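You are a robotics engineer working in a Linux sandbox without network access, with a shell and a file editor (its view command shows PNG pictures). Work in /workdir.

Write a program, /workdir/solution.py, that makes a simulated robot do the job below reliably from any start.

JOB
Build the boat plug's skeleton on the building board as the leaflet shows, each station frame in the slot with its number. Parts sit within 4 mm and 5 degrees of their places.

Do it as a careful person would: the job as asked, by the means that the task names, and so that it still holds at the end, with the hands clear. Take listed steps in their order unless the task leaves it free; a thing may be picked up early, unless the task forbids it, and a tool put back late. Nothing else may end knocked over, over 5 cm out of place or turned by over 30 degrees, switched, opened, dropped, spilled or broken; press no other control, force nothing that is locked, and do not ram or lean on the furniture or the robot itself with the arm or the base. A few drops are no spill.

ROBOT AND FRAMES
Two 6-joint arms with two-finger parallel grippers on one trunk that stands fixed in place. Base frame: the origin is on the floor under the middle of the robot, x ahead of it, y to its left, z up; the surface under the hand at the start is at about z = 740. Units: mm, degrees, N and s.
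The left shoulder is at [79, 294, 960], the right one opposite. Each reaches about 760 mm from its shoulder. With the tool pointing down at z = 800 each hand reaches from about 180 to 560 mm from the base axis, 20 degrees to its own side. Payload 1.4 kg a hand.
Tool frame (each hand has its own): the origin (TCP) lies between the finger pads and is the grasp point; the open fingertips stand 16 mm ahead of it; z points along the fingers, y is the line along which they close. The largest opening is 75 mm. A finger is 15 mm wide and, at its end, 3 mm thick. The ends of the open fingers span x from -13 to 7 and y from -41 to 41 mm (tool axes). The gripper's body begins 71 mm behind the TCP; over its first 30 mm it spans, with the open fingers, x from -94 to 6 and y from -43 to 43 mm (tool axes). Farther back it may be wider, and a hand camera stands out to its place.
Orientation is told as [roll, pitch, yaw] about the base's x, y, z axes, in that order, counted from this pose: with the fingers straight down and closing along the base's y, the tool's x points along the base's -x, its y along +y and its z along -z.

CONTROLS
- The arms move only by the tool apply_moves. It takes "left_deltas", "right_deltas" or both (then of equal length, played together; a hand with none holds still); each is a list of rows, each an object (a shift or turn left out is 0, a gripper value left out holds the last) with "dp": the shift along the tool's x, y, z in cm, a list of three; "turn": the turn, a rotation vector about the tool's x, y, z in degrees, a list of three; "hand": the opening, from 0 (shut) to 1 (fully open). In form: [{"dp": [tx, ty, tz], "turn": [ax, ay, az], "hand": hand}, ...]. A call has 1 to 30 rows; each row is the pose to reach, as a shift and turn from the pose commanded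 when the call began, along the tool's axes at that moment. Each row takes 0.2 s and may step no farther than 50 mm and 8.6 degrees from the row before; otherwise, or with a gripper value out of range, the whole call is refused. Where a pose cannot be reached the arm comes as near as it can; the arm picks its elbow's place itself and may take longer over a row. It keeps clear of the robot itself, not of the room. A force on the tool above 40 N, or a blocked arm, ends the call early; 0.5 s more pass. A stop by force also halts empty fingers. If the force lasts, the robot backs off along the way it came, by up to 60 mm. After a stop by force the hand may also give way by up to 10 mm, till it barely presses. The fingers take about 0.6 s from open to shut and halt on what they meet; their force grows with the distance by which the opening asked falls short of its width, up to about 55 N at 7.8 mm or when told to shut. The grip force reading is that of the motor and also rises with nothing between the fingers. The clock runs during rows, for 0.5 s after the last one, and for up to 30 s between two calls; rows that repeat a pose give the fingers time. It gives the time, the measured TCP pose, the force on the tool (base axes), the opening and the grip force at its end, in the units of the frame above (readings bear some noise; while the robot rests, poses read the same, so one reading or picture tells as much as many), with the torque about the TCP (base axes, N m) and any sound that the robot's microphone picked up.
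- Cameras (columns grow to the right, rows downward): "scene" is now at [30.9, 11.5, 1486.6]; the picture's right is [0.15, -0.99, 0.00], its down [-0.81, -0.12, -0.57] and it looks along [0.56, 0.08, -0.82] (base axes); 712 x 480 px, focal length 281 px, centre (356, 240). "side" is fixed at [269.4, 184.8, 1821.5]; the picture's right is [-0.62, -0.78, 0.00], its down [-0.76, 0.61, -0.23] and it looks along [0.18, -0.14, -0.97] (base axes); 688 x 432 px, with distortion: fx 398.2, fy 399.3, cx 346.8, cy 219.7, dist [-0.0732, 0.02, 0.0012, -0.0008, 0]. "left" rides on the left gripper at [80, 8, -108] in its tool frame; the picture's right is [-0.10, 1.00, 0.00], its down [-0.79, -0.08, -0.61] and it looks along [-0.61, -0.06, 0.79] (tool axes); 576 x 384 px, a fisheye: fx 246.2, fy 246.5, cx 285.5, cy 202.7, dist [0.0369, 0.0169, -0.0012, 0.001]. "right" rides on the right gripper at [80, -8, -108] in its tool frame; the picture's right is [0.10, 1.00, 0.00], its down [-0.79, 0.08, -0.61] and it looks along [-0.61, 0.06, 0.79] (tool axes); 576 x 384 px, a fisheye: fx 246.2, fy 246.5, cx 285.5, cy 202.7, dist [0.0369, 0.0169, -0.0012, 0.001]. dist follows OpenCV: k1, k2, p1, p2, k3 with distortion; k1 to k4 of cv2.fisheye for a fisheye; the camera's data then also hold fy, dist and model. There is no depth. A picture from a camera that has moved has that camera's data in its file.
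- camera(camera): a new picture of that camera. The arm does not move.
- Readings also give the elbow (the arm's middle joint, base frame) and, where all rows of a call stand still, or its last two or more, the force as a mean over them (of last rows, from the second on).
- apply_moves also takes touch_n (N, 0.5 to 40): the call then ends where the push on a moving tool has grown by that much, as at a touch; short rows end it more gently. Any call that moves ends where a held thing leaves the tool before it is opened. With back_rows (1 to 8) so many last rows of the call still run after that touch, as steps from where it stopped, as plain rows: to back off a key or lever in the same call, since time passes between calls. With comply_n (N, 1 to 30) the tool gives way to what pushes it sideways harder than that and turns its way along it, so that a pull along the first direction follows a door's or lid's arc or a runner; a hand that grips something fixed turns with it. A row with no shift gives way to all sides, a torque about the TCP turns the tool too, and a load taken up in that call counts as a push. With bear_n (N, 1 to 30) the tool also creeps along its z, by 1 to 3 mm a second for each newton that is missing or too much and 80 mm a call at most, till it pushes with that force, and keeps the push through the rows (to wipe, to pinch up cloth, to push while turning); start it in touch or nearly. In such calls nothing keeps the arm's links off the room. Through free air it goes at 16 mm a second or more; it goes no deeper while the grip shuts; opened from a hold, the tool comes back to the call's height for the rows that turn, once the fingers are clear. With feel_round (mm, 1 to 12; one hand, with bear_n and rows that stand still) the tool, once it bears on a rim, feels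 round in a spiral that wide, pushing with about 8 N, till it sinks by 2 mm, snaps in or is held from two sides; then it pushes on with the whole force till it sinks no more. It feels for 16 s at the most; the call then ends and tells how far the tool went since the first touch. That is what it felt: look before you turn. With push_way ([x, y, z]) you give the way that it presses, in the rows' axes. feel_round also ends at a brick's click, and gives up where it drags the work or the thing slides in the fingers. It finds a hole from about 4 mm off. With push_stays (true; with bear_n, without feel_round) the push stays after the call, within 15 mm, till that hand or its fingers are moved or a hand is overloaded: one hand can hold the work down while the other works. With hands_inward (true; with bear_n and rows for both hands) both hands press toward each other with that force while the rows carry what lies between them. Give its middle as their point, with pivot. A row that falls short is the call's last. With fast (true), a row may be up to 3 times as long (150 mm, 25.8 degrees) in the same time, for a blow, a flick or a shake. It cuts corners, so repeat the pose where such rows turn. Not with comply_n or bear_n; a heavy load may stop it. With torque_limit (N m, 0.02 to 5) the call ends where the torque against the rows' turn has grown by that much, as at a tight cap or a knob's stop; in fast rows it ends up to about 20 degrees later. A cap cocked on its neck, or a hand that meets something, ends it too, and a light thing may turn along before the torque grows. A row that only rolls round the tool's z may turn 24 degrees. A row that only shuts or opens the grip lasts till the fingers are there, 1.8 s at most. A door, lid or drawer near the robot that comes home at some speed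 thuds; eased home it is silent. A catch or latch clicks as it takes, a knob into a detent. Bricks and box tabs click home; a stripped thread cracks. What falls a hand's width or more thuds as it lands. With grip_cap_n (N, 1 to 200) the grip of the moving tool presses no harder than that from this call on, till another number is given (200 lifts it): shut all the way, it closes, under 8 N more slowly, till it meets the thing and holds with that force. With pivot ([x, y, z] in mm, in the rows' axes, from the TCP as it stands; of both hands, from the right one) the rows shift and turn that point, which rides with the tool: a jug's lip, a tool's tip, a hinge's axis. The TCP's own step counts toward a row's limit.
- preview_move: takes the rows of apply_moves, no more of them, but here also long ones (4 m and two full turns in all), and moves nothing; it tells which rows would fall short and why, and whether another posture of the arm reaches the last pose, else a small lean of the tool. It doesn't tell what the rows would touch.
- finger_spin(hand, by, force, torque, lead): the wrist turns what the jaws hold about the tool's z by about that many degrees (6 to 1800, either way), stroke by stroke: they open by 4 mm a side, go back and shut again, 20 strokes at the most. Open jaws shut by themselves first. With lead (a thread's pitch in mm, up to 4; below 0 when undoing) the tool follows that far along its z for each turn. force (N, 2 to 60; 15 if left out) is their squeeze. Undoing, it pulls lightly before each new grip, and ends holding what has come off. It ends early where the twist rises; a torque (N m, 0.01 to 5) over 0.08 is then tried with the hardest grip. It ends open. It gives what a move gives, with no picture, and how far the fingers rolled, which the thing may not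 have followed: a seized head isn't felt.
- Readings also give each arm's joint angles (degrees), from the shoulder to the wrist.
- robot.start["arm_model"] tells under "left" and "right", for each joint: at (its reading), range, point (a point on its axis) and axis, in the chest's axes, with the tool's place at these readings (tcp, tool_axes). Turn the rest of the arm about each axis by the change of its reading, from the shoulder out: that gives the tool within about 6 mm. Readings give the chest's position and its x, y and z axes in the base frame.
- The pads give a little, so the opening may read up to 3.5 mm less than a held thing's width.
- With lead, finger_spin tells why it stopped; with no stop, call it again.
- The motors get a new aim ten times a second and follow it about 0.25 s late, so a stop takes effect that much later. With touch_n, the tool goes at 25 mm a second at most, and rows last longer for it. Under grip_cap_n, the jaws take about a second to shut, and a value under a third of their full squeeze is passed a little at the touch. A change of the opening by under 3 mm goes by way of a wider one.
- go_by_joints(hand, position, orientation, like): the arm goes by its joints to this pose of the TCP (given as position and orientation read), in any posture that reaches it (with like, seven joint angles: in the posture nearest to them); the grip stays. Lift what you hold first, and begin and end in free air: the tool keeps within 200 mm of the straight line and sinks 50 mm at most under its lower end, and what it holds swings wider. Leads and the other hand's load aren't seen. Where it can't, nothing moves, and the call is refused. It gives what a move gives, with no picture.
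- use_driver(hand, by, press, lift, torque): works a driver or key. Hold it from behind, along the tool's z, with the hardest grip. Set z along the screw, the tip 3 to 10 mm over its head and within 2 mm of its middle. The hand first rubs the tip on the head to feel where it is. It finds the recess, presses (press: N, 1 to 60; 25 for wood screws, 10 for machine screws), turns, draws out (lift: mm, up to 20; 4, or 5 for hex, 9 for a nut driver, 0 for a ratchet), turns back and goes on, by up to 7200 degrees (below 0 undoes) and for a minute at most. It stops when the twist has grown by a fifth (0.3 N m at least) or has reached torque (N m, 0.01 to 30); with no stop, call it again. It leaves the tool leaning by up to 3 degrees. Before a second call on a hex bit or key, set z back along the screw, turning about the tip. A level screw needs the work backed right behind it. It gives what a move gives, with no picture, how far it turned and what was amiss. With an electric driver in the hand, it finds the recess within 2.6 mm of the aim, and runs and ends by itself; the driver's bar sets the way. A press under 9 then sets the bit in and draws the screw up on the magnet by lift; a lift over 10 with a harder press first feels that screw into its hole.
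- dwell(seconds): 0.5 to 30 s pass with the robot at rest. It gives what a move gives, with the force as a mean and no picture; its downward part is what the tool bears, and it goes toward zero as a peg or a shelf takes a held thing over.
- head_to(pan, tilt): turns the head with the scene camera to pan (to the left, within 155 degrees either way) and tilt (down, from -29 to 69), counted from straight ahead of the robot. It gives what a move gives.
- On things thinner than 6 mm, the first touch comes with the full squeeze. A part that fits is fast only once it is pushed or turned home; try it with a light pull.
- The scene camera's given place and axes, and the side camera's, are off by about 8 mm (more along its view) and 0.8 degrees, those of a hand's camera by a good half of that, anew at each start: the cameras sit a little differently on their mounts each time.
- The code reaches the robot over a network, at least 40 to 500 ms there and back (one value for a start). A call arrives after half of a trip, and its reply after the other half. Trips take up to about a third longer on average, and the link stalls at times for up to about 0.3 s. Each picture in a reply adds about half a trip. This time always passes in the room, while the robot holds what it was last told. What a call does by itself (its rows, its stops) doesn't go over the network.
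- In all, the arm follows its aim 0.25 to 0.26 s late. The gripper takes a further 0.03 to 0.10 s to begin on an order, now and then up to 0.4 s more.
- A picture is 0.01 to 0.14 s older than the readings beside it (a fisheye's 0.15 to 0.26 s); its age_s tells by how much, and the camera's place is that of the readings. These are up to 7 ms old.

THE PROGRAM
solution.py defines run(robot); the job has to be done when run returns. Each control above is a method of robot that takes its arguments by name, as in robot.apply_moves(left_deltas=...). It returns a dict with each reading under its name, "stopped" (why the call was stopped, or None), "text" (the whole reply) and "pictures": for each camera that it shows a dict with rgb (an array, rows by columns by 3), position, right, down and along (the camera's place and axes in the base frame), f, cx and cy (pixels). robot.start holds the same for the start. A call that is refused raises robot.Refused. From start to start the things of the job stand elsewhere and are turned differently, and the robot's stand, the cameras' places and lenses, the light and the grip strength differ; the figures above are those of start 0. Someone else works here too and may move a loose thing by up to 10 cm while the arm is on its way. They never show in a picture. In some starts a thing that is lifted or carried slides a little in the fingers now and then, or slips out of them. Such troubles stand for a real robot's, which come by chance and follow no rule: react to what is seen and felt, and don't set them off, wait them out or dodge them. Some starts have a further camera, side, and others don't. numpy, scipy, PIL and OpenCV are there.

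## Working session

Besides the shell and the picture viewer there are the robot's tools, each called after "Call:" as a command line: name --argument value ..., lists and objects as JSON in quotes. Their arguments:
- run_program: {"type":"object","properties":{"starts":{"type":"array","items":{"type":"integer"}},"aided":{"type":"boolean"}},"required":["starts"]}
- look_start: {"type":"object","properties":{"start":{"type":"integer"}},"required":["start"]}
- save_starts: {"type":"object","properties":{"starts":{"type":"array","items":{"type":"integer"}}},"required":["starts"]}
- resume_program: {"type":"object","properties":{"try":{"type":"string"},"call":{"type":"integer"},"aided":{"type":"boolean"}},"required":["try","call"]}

Start 0 reads:
t: 0.0
left_position: [337.3, 209.5, 968.1]
left_orientation: [0.3, -0.5, -0.5]
left_ft_force: [-0.4, 0.3, 0.0]
left_moment: [-0.02, 0.01, -0.01]
left_width: 75.1
left_gripper_force: 0.1
left_joint angles: [16.0, 13.2, 0.0, 92.5, 73.9, 90.4, 15.5]
left_elbow: [137.0, 277.9, 1217.1]
right_position: [279.5, -430.6, 966.3]
right_orientation: [-0.3, 0.5, -0.6]
right_ft_force: [-0.1, 0.1, -0.3]
right_moment: [-0.02, 0.03, 0.01]
right_width: 75.1
right_gripper_force: 0.0
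right_joint angles: [-26.2, 5.1, 0.0, 102.4, 72.7, 90.5, -25.6]
right_elbow: [99.0, -318.8, 1223.1]
chest position: [-0.1, 0.2, 960.0]
chest axes: [[1.0, 0.0004, 0.0], [-0.0004, 1.0, 0.0], [0.0, 0.0, 1.0]]
head pan, tilt: [8.6, 55.3]
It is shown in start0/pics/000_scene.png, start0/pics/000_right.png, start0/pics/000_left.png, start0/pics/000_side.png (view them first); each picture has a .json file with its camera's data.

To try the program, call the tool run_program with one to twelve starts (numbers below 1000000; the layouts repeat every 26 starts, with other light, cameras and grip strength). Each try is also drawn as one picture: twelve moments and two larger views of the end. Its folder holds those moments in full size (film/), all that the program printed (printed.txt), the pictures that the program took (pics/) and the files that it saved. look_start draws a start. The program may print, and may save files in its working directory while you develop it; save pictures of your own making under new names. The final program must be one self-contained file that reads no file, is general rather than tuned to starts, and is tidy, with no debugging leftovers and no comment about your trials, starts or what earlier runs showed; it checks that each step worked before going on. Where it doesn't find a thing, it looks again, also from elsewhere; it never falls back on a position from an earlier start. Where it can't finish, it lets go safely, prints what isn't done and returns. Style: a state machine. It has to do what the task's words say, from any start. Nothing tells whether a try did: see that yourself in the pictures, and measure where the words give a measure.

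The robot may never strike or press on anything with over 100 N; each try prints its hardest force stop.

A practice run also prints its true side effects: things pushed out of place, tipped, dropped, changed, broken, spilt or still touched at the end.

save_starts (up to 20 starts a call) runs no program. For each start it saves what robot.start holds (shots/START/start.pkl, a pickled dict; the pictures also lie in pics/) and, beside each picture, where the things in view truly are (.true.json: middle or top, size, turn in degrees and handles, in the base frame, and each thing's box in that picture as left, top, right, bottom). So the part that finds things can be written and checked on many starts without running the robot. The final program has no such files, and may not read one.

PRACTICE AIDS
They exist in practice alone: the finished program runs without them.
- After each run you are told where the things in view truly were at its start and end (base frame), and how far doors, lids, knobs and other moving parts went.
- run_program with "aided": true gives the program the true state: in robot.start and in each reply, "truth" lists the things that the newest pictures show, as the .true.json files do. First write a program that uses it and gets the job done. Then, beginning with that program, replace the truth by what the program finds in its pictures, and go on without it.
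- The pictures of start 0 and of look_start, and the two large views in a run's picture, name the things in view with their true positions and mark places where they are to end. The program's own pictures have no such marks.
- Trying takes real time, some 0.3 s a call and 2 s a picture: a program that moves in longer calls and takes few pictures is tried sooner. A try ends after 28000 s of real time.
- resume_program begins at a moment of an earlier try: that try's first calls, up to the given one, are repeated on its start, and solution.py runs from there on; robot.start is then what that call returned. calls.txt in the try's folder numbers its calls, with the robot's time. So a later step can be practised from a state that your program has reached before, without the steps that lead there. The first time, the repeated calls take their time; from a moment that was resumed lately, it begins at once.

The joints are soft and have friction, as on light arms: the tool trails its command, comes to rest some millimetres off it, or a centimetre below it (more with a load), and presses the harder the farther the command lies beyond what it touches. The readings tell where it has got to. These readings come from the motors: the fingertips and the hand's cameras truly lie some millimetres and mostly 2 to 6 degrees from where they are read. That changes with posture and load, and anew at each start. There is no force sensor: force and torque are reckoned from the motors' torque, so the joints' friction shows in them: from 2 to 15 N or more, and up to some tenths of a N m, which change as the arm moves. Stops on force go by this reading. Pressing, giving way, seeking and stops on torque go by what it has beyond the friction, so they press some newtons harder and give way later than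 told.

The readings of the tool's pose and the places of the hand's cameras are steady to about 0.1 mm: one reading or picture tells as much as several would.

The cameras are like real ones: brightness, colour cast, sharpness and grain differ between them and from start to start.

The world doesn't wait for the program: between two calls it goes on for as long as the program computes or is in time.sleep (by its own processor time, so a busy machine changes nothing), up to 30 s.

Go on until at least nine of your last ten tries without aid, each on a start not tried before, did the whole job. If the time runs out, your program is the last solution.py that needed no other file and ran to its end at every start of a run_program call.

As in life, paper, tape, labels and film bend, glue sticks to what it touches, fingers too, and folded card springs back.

```bash
cd /workdir; ls -laR . | head -60; for f in start0/pics/*.json; do echo $f; cat $f; echo; done; nproc; free -g; python3 -V; pip list 2>/dev/null
```

```text
.:
total 16
drwxr-xr-x  4 agent agent 4096 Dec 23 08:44 .
drwxr-xr-x 22 root  root  4096 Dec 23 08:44 ..
drwxr-xr-x  2 agent agent 4096 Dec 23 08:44 pics
drwxr-xr-x  3 agent agent 4096 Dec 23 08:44 start0

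./pics:
total 8
drwxr-xr-x 2 agent agent 4096 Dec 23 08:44 .
drwxr-xr-x 4 agent agent 4096 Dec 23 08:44 ..

./start0:
total 12
drwxr-xr-x 3 agent agent 4096 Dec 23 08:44 .
drwxr-xr-x 4 agent agent 4096 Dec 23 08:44 ..
drwxr-xr-x 2 agent agent 4096 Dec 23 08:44 pics

./start0/pics:
total 1576
drwxr-xr-x 2 agent agent   4096 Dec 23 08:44 .
drwxr-xr-x 3 agent agent   4096 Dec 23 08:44 ..
-rw-r--r-- 1 agent agent    271 Jan  1  1970 000_left.json
-rw-r--r-- 1 agent agent 322310 Jan  1  1970 000_left.png
-rw-r--r-- 1 agent agent    272 Jan  1  1970 000_right.json
-rw-r--r-- 1 agent agent 339330 Jan  1  1970 000_right.png
-rw-r--r-- 1 agent agent    194 Jan  1  1970 000_scene.json
-rw-r--r-- 1 agent agent 439906 Jan  1  1970 000_scene.png
-rw-r--r-- 1 agent agent    272 Jan  1  1970 000_side.json
-rw-r--r-- 1 agent agent 482997 Jan  1  1970 000_side.png
start0/pics/000_left.json
{"position": [256.2, 218.6, 1074.8], "right": [0.108, 0.9941, 0.0067], "down": [0.7802, -0.0889, 0.6192], "along": [0.6161, -0.0617, -0.7852], "f": 246.2, "cx": 285.5, "cy": 202.7, "fy": 246.5, "dist": [0.0369, 0.0169, -0.0012, 0.001], "model": "fisheye", "age_s": 0.193}
start0/pics/000_right.json
{"position": [200.4, -437.3, 1075.1], "right": [-0.0864, 0.9962, -0.0045], "down": [0.792, 0.0714, 0.6063], "along": [0.6044, 0.0487, -0.7952], "f": 246.2, "cx": 285.5, "cy": 202.7, "fy": 246.5, "dist": [0.0369, 0.0169, -0.0012, 0.001], "model": "fisheye", "age_s": 0.168}
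start0/pics/000_scene.json
{"position": [30.9, 11.5, 1486.6], "right": [0.1493, -0.9888, 0.0], "down": [-0.8132, -0.1228, -0.5689], "along": [0.5625, 0.0849, -0.8224], "f": 280.8, "cx": 356.0, "cy": 240.0, "age_s": 0.044}
start0/pics/000_side.json
{"position": [269.4, 184.8, 1821.5], "right": [-0.6241, -0.7813, 0.0], "down": [-0.7606, 0.6075, -0.2291], "along": [0.179, -0.143, -0.9734], "f": 398.2, "cx": 346.8, "cy": 219.7, "fy": 399.3, "dist": [-0.0732, 0.02, 0.0012, -0.0008, 0], "model": "radial", "age_s": 0.056}
2
               total        used        free      shared  buff/cache   available
Mem:               3           0           3           0           0           3
Swap:              0           0           0
Python 3.13.15
```

View /workdir/start0/pics/000_scene.png

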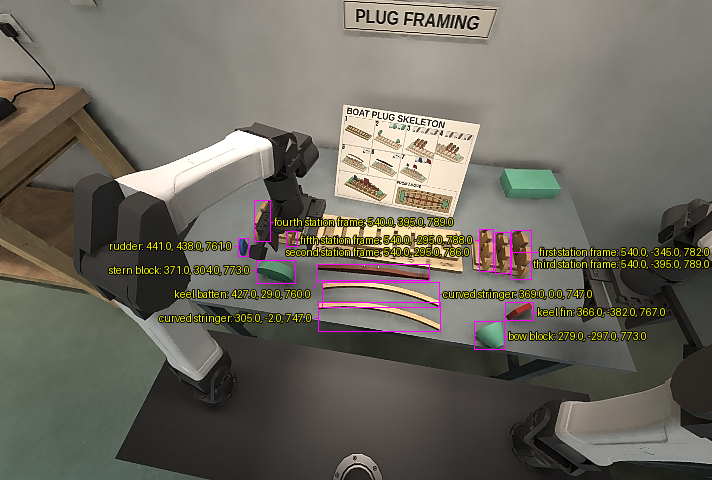

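View /workdir/start0/pics/000_right.png

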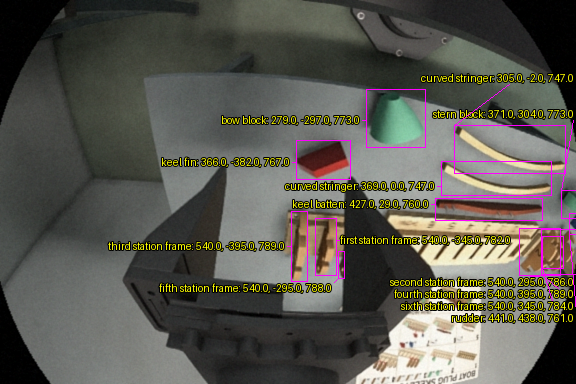

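View /workdir/start0/pics/000_left.png

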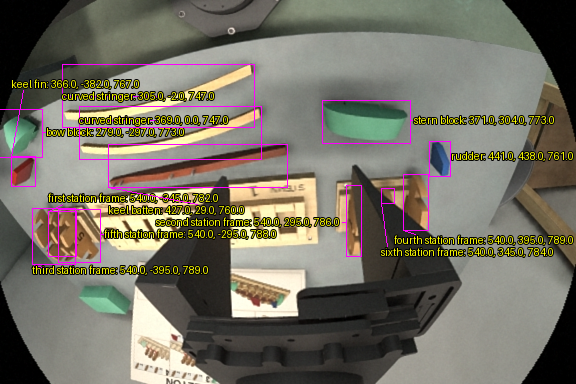

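View /workdir/start0/pics/000_side.png

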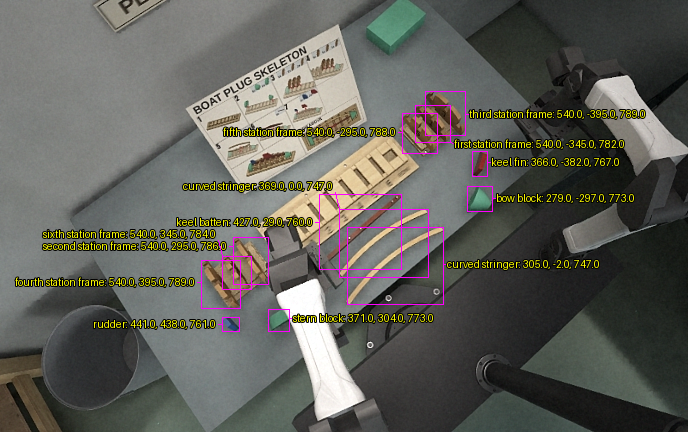

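Call:
save_starts --starts '[0,1,2,3,4,5,6,7,8,9,10,11,12]'

```text
shots/0: start.pkl, pics/000_scene.true.json, pics/000_right.true.json, pics/000_left.true.json, pics/000_side.true.json
shots/1: start.pkl, pics/000_scene.true.json, pics/000_right.true.json, pics/000_left.true.json, pics/000_side.true.json
shots/2: start.pkl, pics/000_scene.true.json, pics/000_right.true.json, pics/000_left.true.json, pics/000_side.true.json
shots/3: start.pkl, pics/000_scene.true.json, pics/000_right.true.json, pics/000_left.true.json, pics/000_side.true.json
shots/4: start.pkl, pics/000_scene.true.json, pics/000_right.true.json, pics/000_left.true.json, pics/000_side.true.json
shots/5: start.pkl, pics/000_scene.true.json, pics/000_right.true.json, pics/000_left.true.json, pics/000_side.true.json
shots/6: start.pkl, pics/000_scene.true.json, pics/000_right.true.json, pics/000_left.true.json, pics/000_side.true.json
shots/7: start.pkl, pics/000_scene.true.json, pics/000_right.true.json, pics/000_left.true.json, pics/000_side.true.json
shots/8: start.pkl, pics/000_scene.true.json, pics/000_right.true.json, pics/000_left.true.json, pics/000_side.true.json
shots/9: start.pkl, pics/000_scene.true.json, pics/000_right.true.json, pics/000_left.true.json, pics/000_side.true.json
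shots/10: start.pkl, pics/000_scene.true.json, pics/000_right.true.json, pics/000_left.true.json, pics/000_side.true.json
shots/11: start.pkl, pics/000_scene.true.json, pics/000_right.true.json, pics/000_left.true.json, pics/000_side.true.json
shots/12: start.pkl, pics/000_scene.true.json, pics/000_right.true.json, pics/000_left.true.json, pics/000_side.true.json
```

Call:
look_start --start 1

```text
t: 0.0
left_position: [241.7, 480.2, 966.5]
left_orientation: [0.3, 0.3, 0.5]
left_ft_force: [0.1, -0.5, -0.1]
left_moment: [-0.01, 0.01, -0.04]
left_width: 75.0
left_gripper_force: 0.0
left_joint angles: [-38.4, 3.8, 0.0, 103.7, 72.5, 90.4, -37.9]
left_elbow: [89.1, 322.9, 1223.1]
right_position: [276.4, -440.8, 967.7]
right_orientation: [-0.2, 0.5, -0.6]
right_ft_force: [0.1, -0.5, 0.4]
right_moment: [-0.02, 0.03, 0.0]
right_width: 75.0
right_gripper_force: 0.1
right_joint angles: [-28.3, 5.6, 0.0, 101.6, 73.1, 90.4, -27.7]
right_elbow: [100.1, -322.0, 1223.0]
chest position: [0.2, -0.1, 959.9]
chest axes: [[1.0, 0.0, 0.0], [0.0, 1.0, 0.0], [0.0, 0.0, 1.0]]
head pan, tilt: [-12.5, 58.6]
pictures: runs/002_start1/pics/000_scene.png, runs/002_start1/pics/000_right.png, runs/002_start1/pics/000_left.png, runs/002_start1/pics/000_side.png
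```

```bash
cd /workdir; ls shots/0 shots/0/pics; cat shots/0/pics/000_scene.true.json; echo; python3 -c "
import pickle
d=pickle.load(open('shots/0/start.pkl','rb'))
for k,v in d.items():
    if k=='pictures':
        for c,p in v.items(): print(c,{a:(b if a!='rgb' else b.shape) for a,b in p.items()})
    else: print(k,':',v)
"; python3 -c "
import cv2,scipy,numpy,PIL;print(cv2.__version__,scipy.__version__,numpy.__version__,PIL.__version__)"; python3 -c "import matplotlib"; python3 -c "import numba"; which gcc g++ cc
```

```text
shots/0:
pics
start.pkl

shots/0/pics:
000_left.json
000_left.png
000_left.true.json
000_right.json
000_right.png
000_right.true.json
000_scene.json
000_scene.png
000_scene.true.json
000_side.json
000_side.png
000_side.true.json
{"time_s": 0.0, "things": [{"name": "first station frame", "centre": [540.0, -345.0, 782.0], "size": [12.0, 134.0, 67.0], "yaw": -90.0, "tilt": 0, "foot_top_z": [749.0, 816.0], "box": [495, 232, 510, 273]}, {"name": "second station frame", "centre": [540.0, 295.0, 786.0], "size": [12.0, 150.0, 74.0], "yaw": -90.0, "tilt": 0, "foot_top_z": [749.0, 823.0], "box": [286, 231, 297, 246]}, {"name": "third station frame", "centre": [540.0, -395.0, 789.0], "size": [12.0, 155.0, 81.0], "yaw": -90.0, "tilt": 0, "foot_top_z": [749.0, 830.0], "box": [511, 230, 531, 279]}, {"name": "fourth station frame", "centre": [540.0, 395.0, 789.0], "size": [12.0, 150.0, 81.0], "yaw": -90.0, "tilt": 0, "foot_top_z": [749.0, 830.0], "box": [254, 200, 270, 241]}, {"name": "fifth station frame", "centre": [540.0, -295.0, 788.0], "size": [12.0, 133.0, 77.0], "yaw": -90.0, "tilt": 0, "foot_top_z": [749.0, 826.0], "box": [479, 229, 493, 271]}, {"name": "sixth station frame", "centre": [540.0, 345.0, 784.0], "size": [12.0, 105.0, 71.0], "yaw": -90.0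, "tilt": 0, "foot_top_z": [749.0, 820.0]}, {"name": "stern block", "centre": [371.0, 304.0, 773.0], "size": [30.0, 114.0, 67.0], "yaw": 173.0, "tilt": 0, "foot_top_z": [740.0, 807.0], "box": [256, 260, 295, 283]}, {"name": "bow block", "centre": [279.0, -297.0, 773.0], "size": [50.0, 74.0, 67.0], "yaw": -154.0, "tilt": 0, "foot_top_z": [740.0, 807.0], "box": [474, 321, 504, 349]}, {"name": "curved stringer", "centre": [369.0, 0.0, 747.0], "size": [330.0, 38.0, 14.0], "yaw": -90.0, "tilt": 0, "foot_top_z": [740.0, 754.0], "box": [322, 282, 439, 307]}, {"name": "curved stringer", "centre": [305.0, -2.0, 747.0], "size": [330.0, 38.0, 14.0], "yaw": -91.0, "tilt": 0, "foot_top_z": [740.0, 754.0], "box": [318, 302, 440, 331]}, {"name": "keel fin", "centre": [366.0, -382.0, 767.0], "size": [72.0, 12.0, 55.0], "yaw": -58.0, "tilt": 0, "foot_top_z": [740.0, 795.0], "box": [505, 302, 533, 320]}, {"name": "rudder", "centre": [441.0, 438.0, 761.0], "size": [38.0, 12.0, 42.0], "yaw": -173.0, "tilt": 0, "foot_top_z": [740.0, 782.0], "box": [238, 238, 248, 256]}, {"name": "keel batten", "centre": [427.0, 29.0, 760.0], "size": [333.0, 12.0, 40.0], "yaw": 93.0, "tilt": 0, "foot_top_z": [740.0, 780.0], "box": [317, 264, 429, 280]}]}
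stopped : None
text : t: 0.0
left_position: [337.3, 209.5, 968.1]
left_orientation: [0.3, -0.5, -0.5]
left_ft_force: [-0.4, 0.3, 0.0]
left_moment: [-0.02, 0.01, -0.01]
left_width: 75.1
left_gripper_force: 0.1
left_joint angles: [16.0, 13.2, 0.0, 92.5, 73.9, 90.4, 15.5]
left_elbow: [137.0, 277.9, 1217.1]
right_position: [279.5, -430.6, 966.3]
right_orientation: [-0.3, 0.5, -0.6]
right_ft_force: [-0.1, 0.1, -0.3]
right_moment: [-0.02, 0.03, 0.01]
right_width: 75.1
right_gripper_force: 0.0
right_joint angles: [-26.2, 5.1, 0.0, 102.4, 72.7, 90.5, -25.6]
right_elbow: [99.0, -318.8, 1223.1]
chest position: [-0.1, 0.2, 960.0]
chest axes: [[1.0, 0.0004, 0.0], [-0.0004, 1.0, 0.0], [0.0, 0.0, 1.0]]
head pan, tilt: [8.6, 55.3]
t : 0.0
left_position : [337.3, 209.5, 968.1]
left_orientation : [0.3, -0.5, -0.5]
left_ft_force : [-0.4, 0.3, 0.0]
left_moment : [-0.02, 0.01, -0.01]
left_width : 75.1
left_gripper_force : 0.1
left_joint angles : [16.0, 13.2, 0.0, 92.5, 73.9, 90.4, 15.5]
left_elbow : [137.0, 277.9, 1217.1]
right_position : [279.5, -430.6, 966.3]
right_orientation : [-0.3, 0.5, -0.6]
right_ft_force : [-0.1, 0.1, -0.3]
right_moment : [-0.02, 0.03, 0.01]
right_width : 75.1
right_gripper_force : 0.0
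right_joint angles : [-26.2, 5.1, 0.0, 102.4, 72.7, 90.5, -25.6]
right_elbow : [99.0, -318.8, 1223.1]
chest position : [-0.1, 0.2, 960.0]
chest axes : [[1.0, 0.0004, 0.0], [-0.0004, 1.0, 0.0], [0.0, 0.0, 1.0]]
head pan, tilt : [8.6, 55.3]
scene {'position': array([  30.9,   11.5, 1486.6]), 'right': array([ 0.1493, -0.9888,  0.    ]), 'down': array([-0.8132, -0.1228, -0.5689]), 'along': array([ 0.5625,  0.0849, -0.8224]), 'f': 280.8, 'cx': 356.0, 'cy': 240.0, 'age_s': 0.044, 'rgb': (480, 712, 3)}
right {'position': array([ 200.4, -437.3, 1075.1]), 'right': array([-0.0864,  0.9962, -0.0045]), 'down': array([0.792 , 0.0714, 0.6063]), 'along': array([ 0.6044,  0.0487, -0.7952]), 'f': 246.2, 'cx': 285.5, 'cy': 202.7, 'fy': 246.5, 'dist': array([ 0.0369,  0.0169, -0.0012,  0.001 ]), 'model': 'fisheye', 'age_s': 0.168, 'rgb': (384, 576, 3)}
left {'position': array([ 256.2,  218.6, 1074.8]), 'right': array([0.108 , 0.9941, 0.0067]), 'down': array([ 0.7802, -0.0889,  0.6192]), 'along': array([ 0.6161, -0.0617, -0.7852]), 'f': 246.2, 'cx': 285.5, 'cy': 202.7, 'fy': 246.5, 'dist': array([ 0.0369,  0.0169, -0.0012,  0.001 ]), 'model': 'fisheye', 'age_s': 0.193, 'rgb': (384, 576, 3)}
side {'position': array([ 269.4,  184.8, 1821.5]), 'right': array([-0.6241, -0.7813,  0.    ]), 'down': array([-0.7606,  0.6075, -0.2291]), 'along': array([ 0.179 , -0.143 , -0.9734]), 'f': 398.2, 'cx': 346.8, 'cy': 219.7, 'fy': 399.3, 'dist': array([-0.0732,  0.02  ,  0.0012, -0.0008,  0.    ]), 'model': 'radial', 'age_s': 0.056, 'rgb': (432, 688, 3)}
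arm_model : {'left': {'at': [16.03, 13.17, 0.0, 92.49, 73.92, 90.43, 15.48], 'range': [[-148.0, 173.0], [-88.0, 118.0], [0.0, 0.0], [2.0, 175.0], [-88.0, 88.0], [2.0, 178.0], [-118.0, 118.0]], 'point': [[60.0, 300.0, -40.9], [79.2, 294.5, 0.0], [79.2, 294.5, 0.0], [137.0, 277.8, 257.1], [379.3, 208.2, 248.7], [417.8, 197.2, 175.0], [380.2, 208.3, 139.4]], 'axis': [[0.0, 0.0, -1.0], [0.2762, 0.9611, 0.0], [0.0, 0.0, 0.0], [0.2762, 0.9611, 0.0], [0.2762, 0.9611, 0.0], [0.9611, -0.2762, 0.0073], [-0.009, -0.0051, 0.9999]], 'slides': [False, False, False, False, False, False, False], 'tcp': [337.4, 209.4, 8.0], 'tool_axes': [[-0.9999, 0.0096, -0.009], [0.0095, 0.9999, 0.0052], [0.009, 0.0051, -0.9999]]}, 'right': {'at': [-26.19, 5.13, 0.0, 102.45, 72.68, 90.5, -25.59], 'range': [[-148.0, 173.0], [-88.0, 118.0], [0.0, 0.0], [2.0, 175.0], [-88.0, 88.0], [2.0, 178.0], [-118.0, 118.0]], 'point': [[60.0, -300.0, -40.9], [78.0, -308.8, 0.0], [78.0, -308.8, 0.0], [99.2, -319.2, 262.9], [325.0, -430.3, 246.1], [360.1, -447.6, 171.9], [324.4, -430.4, 136.8]], 'axis': [[0.0, 0.0, 1.0], [0.4413, 0.8974, 0.0], [0.0, 0.0, 0.0], [0.4413, 0.8974, 0.0], [0.4413, 0.8974, 0.0], [-0.8974, 0.4413, 0.0047], [-0.0081, -0.0059, -1.0]], 'slides': [False, False, False, False, False, False, False], 'tcp': [279.3, -430.7, 6.2], 'tool_axes': [[-0.9999, 0.0104, 0.008], [0.0103, 0.9999, -0.0059], [-0.0081, -0.0059, -1.0]]}}
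4.12.0 1.16.1 2.3.5 12.3.0Traceback (most recent call last):
  File "<string>", line 1, in <module>
    import matplotlib
ModuleNotFoundError: No module named 'matplotlib'
Traceback (most recent call last):
  File "<string>", line 1, in <module>
    import numba
ModuleNotFoundError: No module named 'numba'
which: no gcc in (/usr/local/sbin:/usr/local/bin:/usr/sbin:/usr/bin:/sbin:/bin)
which: no g++ in (/usr/local/sbin:/usr/local/bin:/usr/sbin:/usr/bin:/sbin:/bin)
which: no cc in (/usr/local/sbin:/usr/local/bin:/usr/sbin:/usr/bin:/sbin:/bin)
```

View /workdir/runs/002_start1/pics/000_scene.png

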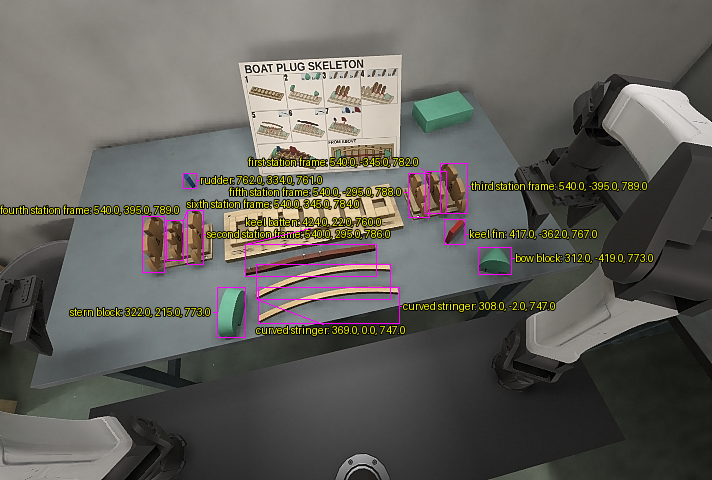

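Call:
save_starts --starts '[13,14,15,16,17,18,19,20,21,22,23,24,25]'

```text
shots/13: start.pkl, pics/000_scene.true.json, pics/000_right.true.json, pics/000_left.true.json, pics/000_side.true.json
shots/14: start.pkl, pics/000_scene.true.json, pics/000_right.true.json, pics/000_left.true.json, pics/000_side.true.json
shots/15: start.pkl, pics/000_scene.true.json, pics/000_right.true.json, pics/000_left.true.json, pics/000_side.true.json
shots/16: start.pkl, pics/000_scene.true.json, pics/000_right.true.json, pics/000_left.true.json, pics/000_side.true.json
shots/17: start.pkl, pics/000_scene.true.json, pics/000_right.true.json, pics/000_left.true.json, pics/000_side.true.json
shots/18: start.pkl, pics/000_scene.true.json, pics/000_right.true.json, pics/000_left.true.json, pics/000_side.true.json
shots/19: start.pkl, pics/000_scene.true.json, pics/000_right.true.json, pics/000_left.true.json, pics/000_side.true.json
shots/20: start.pkl, pics/000_scene.true.json, pics/000_right.true.json, pics/000_left.true.json, pics/000_side.true.json
shots/21: start.pkl, pics/000_scene.true.json, pics/000_right.true.json, pics/000_left.true.json, pics/000_side.true.json
shots/22: start.pkl, pics/000_scene.true.json, pics/000_right.true.json, pics/000_left.true.json, pics/000_side.true.json
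shots/23: start.pkl, pics/000_scene.true.json, pics/000_right.true.json, pics/000_left.true.json, pics/000_side.true.json
shots/24: start.pkl, pics/000_scene.true.json, pics/000_right.true.json, pics/000_left.true.json, pics/000_side.true.json
shots/25: start.pkl, pics/000_scene.true.json, pics/000_right.true.json, pics/000_left.true.json, pics/000_side.true.json
```

```bash
cd /workdir; cat > tab.py <<'E'
import json,glob,pickle
for s in range(26):
    T={}
    for f in glob.glob(f'shots/{s}/pics/*.true.json'):
        for t in json.load(open(f))['things']:
            T[(t['name'],tuple(t['centre']))]=t
    d=pickle.load(open(f'shots/{s}/start.pkl','rb'))
    print('start',s,list(d['pictures']),d['left_position'],d['right_position'],d['head pan, tilt'],d['chest position'])
    fr=sorted([(t['centre'][1],t['name'].split()[0],t['centre'][0],t['yaw']) for t in T.values() if 'frame' in t['name']])
    print('   ',fr)
    print('   ',[(t['name'].split()[-1][:4] if 'block' not in t['name'] else t['name'][:5],[int(x) for x in t['centre'][:2]],int(t['yaw'])) for k,t in sorted(T.items()) if 'frame' not in t['name']])
E
python3 tab.py
```

```text
start 0 ['scene', 'right', 'left', 'side'] [337.3, 209.5, 968.1] [279.5, -430.6, 966.3] [8.6, 55.3] [-0.1, 0.2, 960.0]
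    [(-395.0, 'third', 540.0, -90.0), (-345.0, 'first', 540.0, -90.0), (-295.0, 'fifth', 540.0, -90.0), (295.0, 'second', 540.0, -90.0), (345.0, 'sixth', 540.0, -90.0), (395.0, 'fourth', 540.0, -90.0)]
    [('bow b', [279, -297], -154), ('stri', [305, -2], -91), ('stri', [369, 0], -90), ('batt', [427, 29], 93), ('fin', [366, -382], -58), ('rudd', [441, 438], -173), ('stern', [371, 304], 173)]
start 1 ['scene', 'right', 'left', 'side'] [241.7, 480.2, 966.5] [276.4, -440.8, 967.7] [-12.5, 58.6] [0.2, -0.1, 959.9]
    [(-395.0, 'third', 540.0, -90.0), (-345.0, 'first', 540.0, -90.0), (-295.0, 'fifth', 540.0, -90.0), (295.0, 'second', 540.0, -90.0), (345.0, 'sixth', 540.0, -90.0), (395.0, 'fourth', 540.0, -90.0)]
    [('bow b', [312, -419], -26), ('stri', [308, -2], -91), ('stri', [369, 0], -90), ('batt', [424, 22], -91), ('fin', [417, -362], -56), ('rudd', [762, 334], 30), ('stern', [322, 215], 75)]
start 2 ['scene', 'right', 'left', 'side'] [295.4, 158.4, 1007.0] [280.1, -429.1, 966.9] [1.2, 60.2] [-0.0, 0.0, 960.0]
    [(-395.0, 'third', 490.0, -90.0), (-345.0, 'first', 490.0, -90.0), (-295.0, 'fifth', 490.0, -90.0), (295.0, 'second', 490.0, -90.0), (345.0, 'sixth', 490.0, -90.0), (395.0, 'fourth', 490.0, -90.0)]
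    [('bow b', [301, -269], -177), ('stri', [254, 15], -89), ('stri', [319, 0], -90), ('batt', [385, 7], 91), ('fin', [334, -384], -62), ('rudd', [382, 421], -120), ('stern', [305, 279], 151)]
start 3 ['scene', 'right', 'left', 'side'] [347.9, 267.0, 968.1] [285.8, -420.1, 991.5] [1.8, 64.6] [0.2, 0.0, 960.2]
    [(-395.0, 'third', 440.0, -90.0), (-345.0, 'first', 440.0, -90.0), (-295.0, 'fifth', 440.0, -90.0), (295.0, 'second', 440.0, -90.0), (345.0, 'sixth', 440.0, -90.0), (395.0, 'fourth', 440.0, -90.0)]
    [('bow b', [218, -337], -169), ('stri', [203, -24], -89), ('stri', [282, -3], -92), ('batt', [333, -52], -91), ('fin', [312, -415], -70), ('leaf', [657, 46], -85), ('rudd', [203, 176], -154), ('stern', [279, 439], 83)]
start 4 ['scene', 'right', 'left', 'side'] [334.3, 210.0, 968.1] [283.2, -422.9, 965.3] [-12.2, 63.8] [0.0, 0.0, 960.0]
    [(-395.0, 'third', 490.0, -90.0), (-345.0, 'first', 490.0, -90.0), (-295.0, 'fifth', 490.0, -90.0), (295.0, 'second', 490.0, -90.0), (345.0, 'sixth', 490.0, -90.0), (395.0, 'fourth', 490.0, -90.0)]
    [('bow b', [345, -510], -108), ('stri', [257, 63], -93), ('stri', [332, 139], -90), ('batt', [390, 10], -93), ('fin', [318, -254], -51), ('rudd', [344, 338], 16), ('stern', [259, 303], -155)]
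start 5 ['scene', 'right', 'left', 'side'] [345.0, 196.1, 968.1] [315.0, -115.6, 968.2] [3.2, 61.9] [-0.0, 0.1, 960.0]
    [(-395.0, 'third', 490.0, -90.0), (-345.0, 'first', 490.0, -90.0), (-295.0, 'fifth', 490.0, -90.0), (295.0, 'second', 490.0, -90.0), (345.0, 'sixth', 490.0, -90.0), (395.0, 'fourth', 490.0, -90.0)]
    [('bow b', [280, -345], -23), ('stri', [263, -21], -89), ('stri', [319, 0], -90), ('batt', [366, -52], -89), ('fin', [322, -243], -72), ('leaf', [732, 103], -91), ('rudd', [297, 418], 67), ('stern', [360, 203], -95)]
start 6 ['scene', 'right', 'left', 'side'] [313.5, 242.9, 967.9] [304.6, -382.0, 965.9] [22.8, 66.0] [0.1, -0.2, 959.9]
    [(-345.0, 'third', 490.0, -90.0), (-295.0, 'first', 490.0, -90.0), (-245.0, 'fifth', 490.0, -90.0), (345.0, 'second', 490.0, -90.0), (395.0, 'sixth', 490.0, -90.0), (445.0, 'fourth', 490.0, -90.0)]
    [('bow b', [313, -174], -85), ('stri', [256, 98], -90), ('stri', [319, 50], -90), ('batt', [371, 98], 95), ('fin', [342, -305], -66), ('rudd', [263, 368], -8), ('stern', [325, 505], 150)]
start 7 ['scene', 'right', 'left', 'side'] [298.3, 151.6, 968.1] [304.7, -136.2, 968.3] [4.7, 61.7] [0.1, 0.0, 960.0]
    [(-395.0, 'third', 490.0, -90.0), (-345.0, 'first', 490.0, -90.0), (-295.0, 'fifth', 490.0, -90.0), (295.0, 'second', 490.0, -90.0), (345.0, 'sixth', 490.0, -90.0), (395.0, 'fourth', 490.0, -90.0)]
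    [('bow b', [359, -248], -36), ('stri', [267, -83], -89), ('stri', [321, 2], -90), ('batt', [380, 17], 93), ('fin', [342, -348], -84), ('rudd', [348, 316], -160), ('stern', [584, 214], -7)]
start 8 ['scene', 'right', 'left', 'side'] [340.1, 204.8, 968.1] [267.4, -60.1, 1006.5] [-3.0, 61.9] [0.0, 0.1, 960.0]
    [(-395.0, 'third', 490.0, -90.0), (-345.0, 'first', 490.0, -90.0), (-295.0, 'fifth', 490.0, -90.0), (295.0, 'second', 490.0, -90.0), (345.0, 'sixth', 490.0, -90.0), (395.0, 'fourth', 490.0, -90.0)]
    [('bow b', [321, -243], -108), ('stri', [259, -16], -90), ('stri', [319, 0], -90), ('batt', [368, 4], -87), ('fin', [339, -360], -86), ('leaf', [742, 136], -73), ('rudd', [294, 388], 39), ('stern', [337, 224], -77)]
start 9 ['scene', 'right', 'left', 'side'] [293.4, 163.1, 1007.1] [280.9, -426.8, 966.4] [3.1, 59.8] [-0.1, 0.0, 959.9]
    [(-395.0, 'third', 540.0, -90.0), (-345.0, 'first', 540.0, -90.0), (-295.0, 'fifth', 540.0, -90.0), (295.0, 'second', 540.0, -90.0), (345.0, 'sixth', 540.0, -90.0), (395.0, 'fourth', 540.0, -90.0)]
    [('bow b', [295, -337], -157), ('stri', [322, 0], -90), ('stri', [369, 0], -90), ('batt', [429, -62], -94), ('fin', [424, -306], -70), ('rudd', [442, 352], -163), ('stern', [364, 447], -117)]
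start 10 ['scene', 'right', 'left', 'side'] [299.4, 152.3, 968.2] [299.3, -148.4, 968.3] [2.6, 59.9] [0.1, -0.1, 960.0]
    [(-445.0, 'third', 540.0, -90.0), (-395.0, 'first', 540.0, -90.0), (-345.0, 'fifth', 540.0, -90.0), (245.0, 'second', 540.0, -90.0), (295.0, 'sixth', 540.0, -90.0), (345.0, 'fourth', 540.0, -90.0)]
    [('bow b', [382, -298], -104), ('stri', [286, -223], 91), ('stri', [357, -46], -91), ('batt', [423, -26], -94), ('fin', [351, -414], -75), ('rudd', [284, 285], -95), ('stern', [435, 436], 102)]
start 11 ['scene', 'right', 'left', 'side'] [282.1, 178.0, 1031.3] [306.1, -133.1, 968.3] [1.0, 62.1] [-0.1, 0.1, 959.9]
    [(-445.0, 'third', 490.0, -90.0), (-395.0, 'first', 490.0, -90.0), (-345.0, 'fifth', 490.0, -90.0), (245.0, 'second', 490.0, -90.0), (295.0, 'sixth', 490.0, -90.0), (345.0, 'fourth', 490.0, -90.0)]
    [('bow b', [293, -326], -98), ('stri', [272, -36], -90), ('stri', [319, -50], -90), ('batt', [378, -7], 86), ('fin', [364, -331], -82), ('rudd', [368, 197], 107), ('stern', [303, 314], 38)]
start 12 ['scene', 'right', 'left', 'side'] [255.6, 470.7, 1028.0] [266.1, -453.0, 967.8] [-13.8, 61.9] [-0.3, -0.2, 960.0]
    [(-445.0, 'third', 540.0, -90.0), (-395.0, 'first', 540.0, -90.0), (-345.0, 'fifth', 540.0, -90.0), (245.0, 'second', 540.0, -90.0), (295.0, 'sixth', 540.0, -90.0), (345.0, 'fourth', 540.0, -90.0)]
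    [('bow b', [390, -530], -68), ('stri', [307, -66], -91), ('stri', [369, -50], -90), ('batt', [434, -32], -93), ('fin', [346, -403], -99), ('rudd', [421, 188], -6), ('stern', [397, 316], -19)]
start 13 ['scene', 'right', 'left', 'side'] [232.8, 493.9, 966.8] [280.6, -425.5, 966.8] [5.6, 63.7] [-0.1, 0.0, 960.0]
    [(-395.0, 'third', 490.0, -90.0), (-345.0, 'first', 490.0, -90.0), (-295.0, 'fifth', 490.0, -90.0), (295.0, 'second', 490.0, -90.0), (345.0, 'sixth', 490.0, -90.0), (395.0, 'fourth', 490.0, -90.0)]
    [('bow b', [272, -311], 59), ('stri', [253, 33], -92), ('stri', [319, 0], -90), ('batt', [371, -67], -91), ('fin', [366, -370], -87), ('rudd', [269, 398], 170), ('stern', [364, 384], 163)]
start 14 ['scene', 'right', 'left', 'side'] [221.6, 259.9, 803.9] [288.8, -167.8, 1025.9] [-12.7, 60.6] [0.0, -0.1, 960.0]
    [(-495.0, 'third', 540.0, -90.0), (-445.0, 'first', 540.0, -90.0), (-395.0, 'fifth', 540.0, -90.0), (195.0, 'second', 540.0, -90.0), (245.0, 'sixth', 540.0, -90.0), (295.0, 'fourth', 540.0, -90.0)]
    [('bow b', [323, -446], -69), ('stri', [305, -69], -93), ('stri', [386, -89], -88), ('batt', [440, -74], -91), ('fin', [356, -346], -117), ('rudd', [412, 230], -122), ('stern', [386, 300], -76)]
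start 15 ['scene', 'right', 'left', 'side'] [309.8, 130.2, 968.2] [346.1, -190.0, 968.3] [-2.9, 60.0] [0.0, 0.1, 960.1]
    [(-445.0, 'third', 540.0, -90.0), (-395.0, 'first', 540.0, -90.0), (-345.0, 'fifth', 540.0, -90.0), (245.0, 'second', 540.0, -90.0), (295.0, 'sixth', 540.0, -90.0), (345.0, 'fourth', 540.0, -90.0)]
    [('bow b', [347, -309], 139), ('stri', [313, -60], -93), ('stri', [369, -50], -90), ('batt', [418, -64], -88), ('fin', [371, -436], -79), ('rudd', [369, 366], 145), ('stern', [381, 211], 74)]
start 16 ['scene', 'right', 'left', 'side'] [318.5, 235.7, 967.9] [291.5, -410.2, 999.9] [1.8, 61.8] [-0.2, 0.1, 960.1]
    [(-395.0, 'third', 490.0, -90.0), (-345.0, 'first', 490.0, -90.0), (-295.0, 'fifth', 490.0, -90.0), (295.0, 'second', 490.0, -90.0), (345.0, 'sixth', 490.0, -90.0), (395.0, 'fourth', 490.0, -90.0)]
    [('bow b', [265, -214], -177), ('stri', [270, 51], 91), ('stri', [332, -28], -91), ('batt', [376, 34], -90), ('fin', [348, -387], -121), ('leaf', [719, 105], -84), ('rudd', [547, 486], -45), ('stern', [452, 490], 69)]
start 17 ['scene', 'right', 'left', 'side'] [325.4, 231.3, 1026.6] [321.5, -90.8, 968.7] [-4.1, 61.9] [-0.1, -0.0, 960.1]
    [(-395.0, 'third', 490.0, -90.0), (-345.0, 'first', 490.0, -90.0), (-295.0, 'fifth', 490.0, -90.0), (295.0, 'second', 490.0, -90.0), (345.0, 'sixth', 490.0, -90.0), (395.0, 'fourth', 490.0, -90.0)]
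    [('bow b', [277, -407], -166), ('stri', [266, 6], -92), ('stri', [319, 0], -90), ('batt', [376, 48], -93), ('fin', [299, -311], -100), ('rudd', [431, 428], 13), ('stern', [298, 286], 12)]
start 18 ['scene', 'right', 'left', 'side'] [304.5, 138.9, 968.2] [271.6, -440.3, 966.8] [-1.4, 60.1] [-0.0, -0.2, 959.8]
    [(-395.0, 'third', 540.0, -90.0), (-345.0, 'first', 540.0, -90.0), (-295.0, 'fifth', 540.0, -90.0), (295.0, 'second', 540.0, -90.0), (345.0, 'sixth', 540.0, -90.0), (395.0, 'fourth', 540.0, -90.0)]
    [('bow b', [320, -311], -126), ('stri', [306, 11], -94), ('stri', [369, 0], -90), ('batt', [421, -65], -93), ('fin', [423, -421], -104), ('rudd', [407, 338], 36), ('stern', [387, 257], -117)]
start 19 ['scene', 'right', 'left', 'side'] [274.4, 284.5, 968.0] [301.6, -385.1, 964.5] [19.6, 68.8] [0.0, 0.1, 960.1]
    [(-345.0, 'third', 490.0, -90.0), (-295.0, 'first', 490.0, -90.0), (-245.0, 'fifth', 490.0, -90.0), (345.0, 'second', 490.0, -90.0), (395.0, 'sixth', 490.0, -90.0), (445.0, 'fourth', 490.0, -90.0)]
    [('bow b', [320, -203], 5), ('stri', [260, 49], -94), ('stri', [319, 50], -90), ('batt', [374, 90], -94), ('fin', [364, -365], -116), ('rudd', [294, 388], -18), ('stern', [353, 541], 71)]
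start 20 ['scene', 'right', 'left', 'side'] [207.1, 514.8, 967.0] [271.1, -30.1, 968.7] [4.9, 62.3] [0.1, 0.1, 960.0]
    [(-345.0, 'third', 490.0, -90.0), (-295.0, 'first', 490.0, -90.0), (-245.0, 'fifth', 490.0, -90.0), (345.0, 'second', 490.0, -90.0), (395.0, 'sixth', 490.0, -90.0), (445.0, 'fourth', 490.0, -90.0)]
    [('bow b', [346, -168], 82), ('stri', [254, 74], -90), ('stri', [319, 50], -90), ('batt', [378, 82], -94), ('fin', [285, -263], -122), ('rudd', [578, 537], -115), ('stern', [315, 367], 113)]
start 21 ['scene', 'right', 'left', 'side'] [283.7, 176.7, 1025.9] [258.6, -86.7, 1009.3] [4.2, 58.8] [0.1, -0.1, 960.0]
    [(-395.0, 'third', 540.0, -90.0), (-345.0, 'first', 540.0, -90.0), (-295.0, 'fifth', 540.0, -90.0), (295.0, 'second', 540.0, -90.0), (345.0, 'sixth', 540.0, -90.0), (395.0, 'fourth', 540.0, -90.0)]
    [('bow b', [351, -235], -31), ('stri', [320, -8], -91), ('stri', [384, -1], -91), ('batt', [433, -6], -89), ('fin', [418, -380], -108), ('rudd', [450, 457], 121), ('stern', [396, 257], 32)]
start 22 ['scene', 'right', 'left', 'side'] [340.1, 204.0, 968.2] [285.6, -419.3, 1000.7] [4.9, 53.5] [0.1, -0.2, 959.9]
    [(-395.0, 'third', 540.0, -90.0), (-345.0, 'first', 540.0, -90.0), (-295.0, 'fifth', 540.0, -90.0), (295.0, 'second', 540.0, -90.0), (345.0, 'sixth', 540.0, -90.0), (395.0, 'fourth', 540.0, -90.0)]
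    [('bow b', [347, -255], -91), ('stri', [311, 84], -92), ('stri', [369, 0], -90), ('batt', [424, -63], -93), ('fin', [432, -370], -90), ('rudd', [351, 344], -66), ('stern', [376, 464], 82)]
start 23 ['scene', 'right', 'left', 'side'] [299.8, 147.9, 995.7] [265.4, -455.4, 967.9] [-6.2, 60.2] [0.2, 0.1, 959.9]
    [(-445.0, 'third', 540.0, -90.0), (-395.0, 'first', 540.0, -90.0), (-345.0, 'fifth', 540.0, -90.0), (245.0, 'second', 540.0, -90.0), (295.0, 'sixth', 540.0, -90.0), (345.0, 'fourth', 540.0, -90.0)]
    [('bow b', [328, -482], 6), ('stri', [301, -49], -89), ('stri', [376, -45], -89), ('batt', [427, -49], -92), ('fin', [426, -384], -80), ('rudd', [329, 196], 54), ('stern', [315, 289], 171)]
start 24 ['scene', 'right', 'left', 'side'] [259.2, 84.2, 1002.5] [310.8, -121.7, 968.9] [-2.7, 62.5] [-0.0, -0.0, 960.2]
    [(-395.0, 'third', 490.0, -90.0), (-345.0, 'first', 490.0, -90.0), (-295.0, 'fifth', 490.0, -90.0), (295.0, 'second', 490.0, -90.0), (345.0, 'sixth', 490.0, -90.0), (395.0, 'fourth', 490.0, -90.0)]
    [('bow b', [272, -397], -177), ('stri', [266, -39], -89), ('stri', [327, 7], -92), ('batt', [375, -273], 90), ('fin', [331, -398], -75), ('leaf', [725, -104], -100), ('rudd', [315, 204], 11), ('stern', [327, 295], 165)]
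start 25 ['scene', 'right', 'left', 'side'] [253.4, 471.2, 967.2] [266.5, -450.1, 1010.8] [-8.4, 67.3] [0.1, 0.1, 960.0]
    [(-445.0, 'third', 540.0, -90.0), (-395.0, 'first', 540.0, -90.0), (-345.0, 'fifth', 540.0, -90.0), (245.0, 'second', 540.0, -90.0), (295.0, 'sixth', 540.0, -90.0), (345.0, 'fourth', 540.0, -90.0)]
    [('bow b', [393, -271], -117), ('stri', [312, -22], -92), ('stri', [376, -20], -89), ('batt', [429, 10], -91), ('fin', [349, -441], -103), ('rudd', [520, 409], -113), ('stern', [340, 245], 35)]
```

```bash
cd /workdir; mkdir -p v; python3 -c "
from PIL import Image
im=Image.open('shots/1/pics/000_scene.png').crop((110,40,540,350)).resize((1720,1240),Image.LANCZOS);im.save('v/a.png')
"
```

```text
(no output)
```

View /workdir/v/a.png

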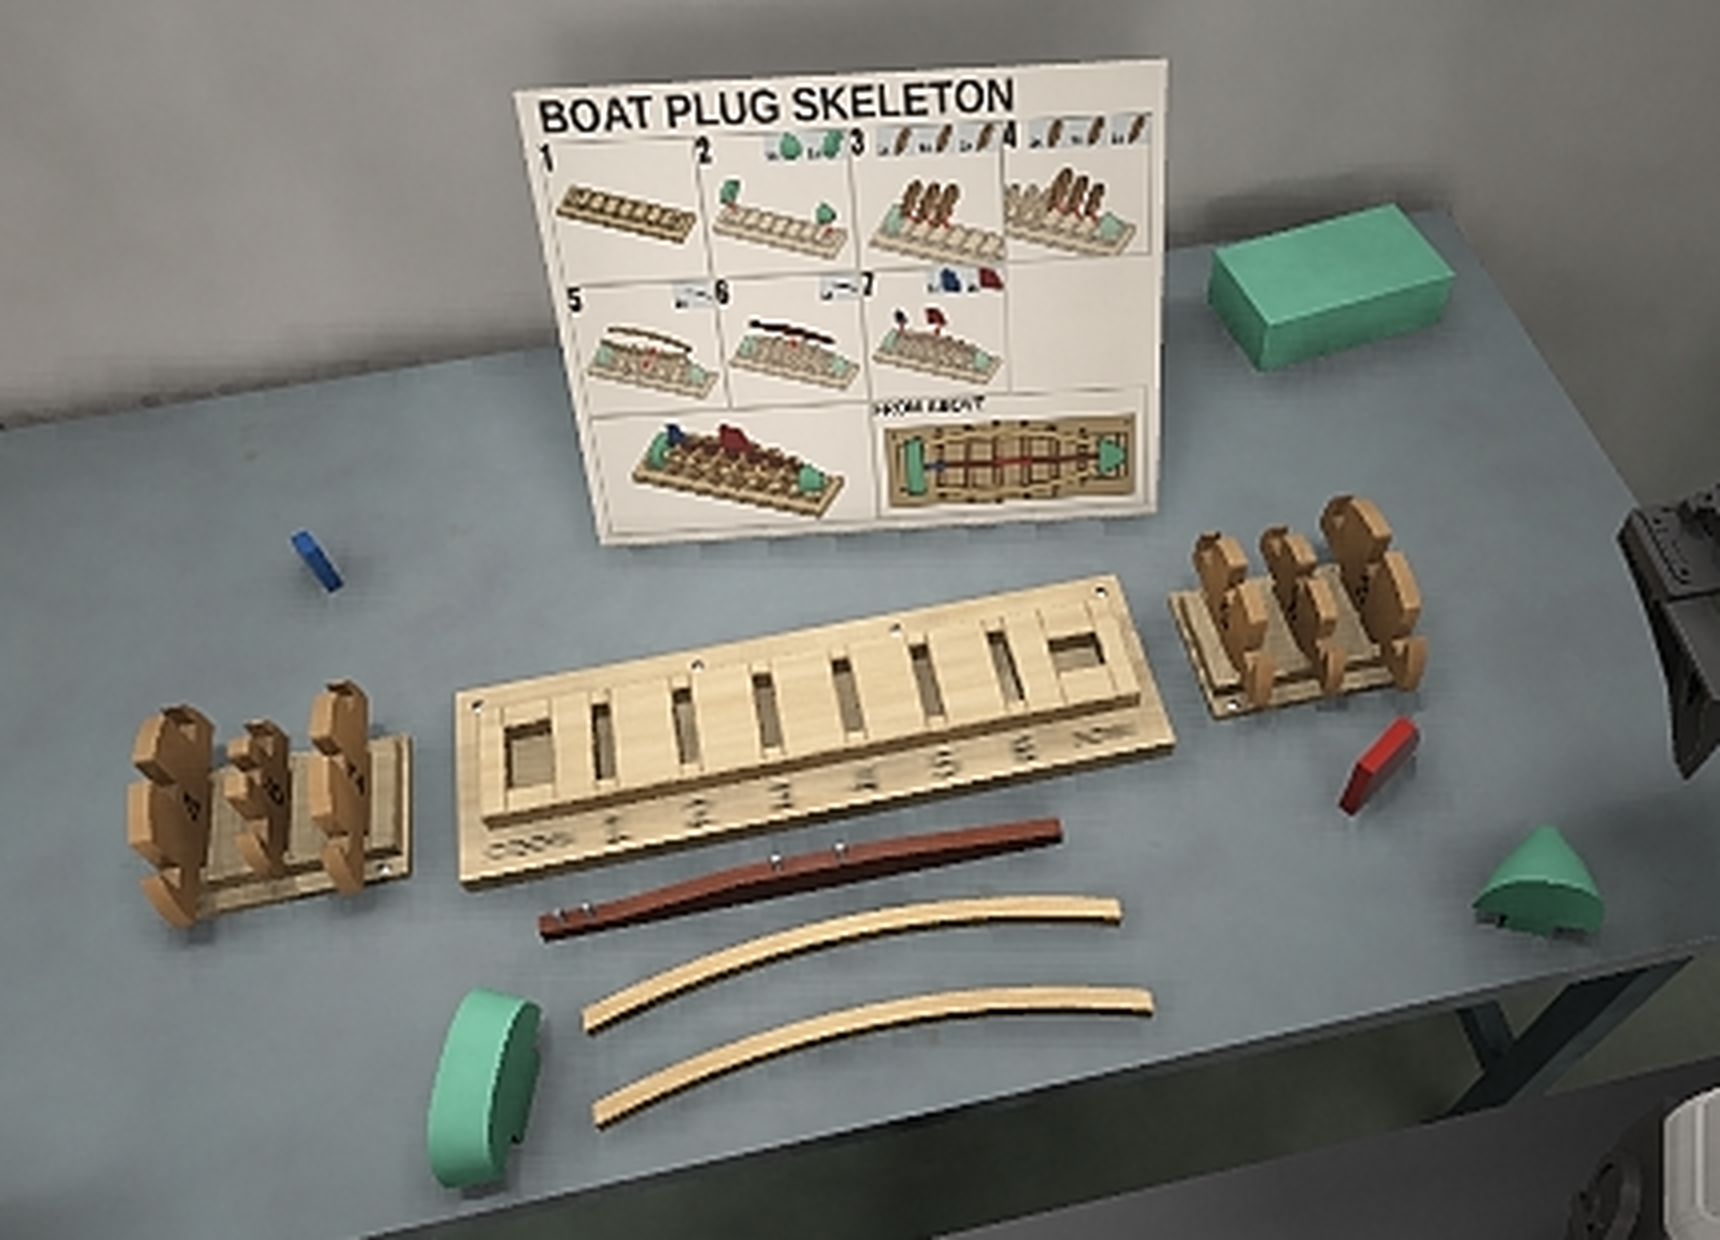

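```bash
cd /workdir; cat > base.py <<'E'
import numpy as np, pickle, time
from scipy.spatial.transform import Rotation as Rot
R0=np.diag([-1.,1,-1])
def ori(rpy): return Rot.from_euler('xyz',rpy,degrees=True).as_matrix()@R0
def rv(v): return Rot.from_rotvec(np.radians(v)).as_matrix()
def vr(R): return np.degrees(Rot.from_matrix(R).as_rotvec())
class X:
    def __init__(s,robot):
        s.r=robot; s.last=robot.start; s.log=[]
    def pose(s,h): return np.array(s.last[h+'_position']),ori(s.last[h+'_orientation'])
    def go(s,h,p,rpy=(0,0,0),hand=None,step=40,**k):
        p0,Ra=s.pose(h); R=ori(rpy)
        d=Ra.T@(np.array(p,float)-p0); w=vr(Ra.T@R)
        n=int(max(1,np.ceil(np.linalg.norm(d)/step),np.ceil(np.linalg.norm(w)/8)))
        n=min(n,28)
        rows=[dict(dp=list(d*i/n/10),turn=list(w*i/n)) for i in range(1,n+1)]
        rows.append(dict(rows[-1]))
        if hand is not None:
            for r in rows: r['hand']=hand
        s.last=s.r.apply_moves(**{h+'_deltas':rows},**k)
        print(h,'want',p,rpy,'got',s.last[h+'_position'],s.last[h+'_orientation'],s.last[h+'_ft_force'],s.last['stopped'],list(s.last.get('pictures',{})),s.last['t'])
        return s.last
    def cam(s,c,tag=''):
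        r=s.r.camera(camera=c)
        s.log.append(dict(tag=tag,cam=c,pic=dict(r['pictures'][c]),read={k:v for k,v in s.last.items() if k!='pictures'},truth=r.get('truth')))
        return r
    def save(s): pickle.dump(s.log,open('log.pkl','wb'))
E
cat base.py > solution.py; cat >> solution.py <<'E'
def run(robot):
    x=X(robot)
    print(robot.start.get('truth'))
    r=x.go('left',[420,100,950])
    print(r['text']); print(r.keys()); print(type(r['pictures']))
    r=x.cam('left'); print(r['text']); print(r.keys())
    for p,o in [([600,60,960],[0,-25,0]),([640,110,930],[0,-30,0]),([640,30,930],[0,-30,0]),([640,-30,930],[0,-30,0]),([640,-30,860],[0,-30,0]),([640,80,860],[0,-30,0]),
                ([560,140,850],[0,0,0]),([560,0,850],[0,0,0]),([560,-120,850],[0,0,0]),([420,0,830],[0,0,0]),([420,140,830],[0,0,0])]:
        x.go('left',p,o); x.cam('left')
    x.save()
E
```

```text
(no output)
```

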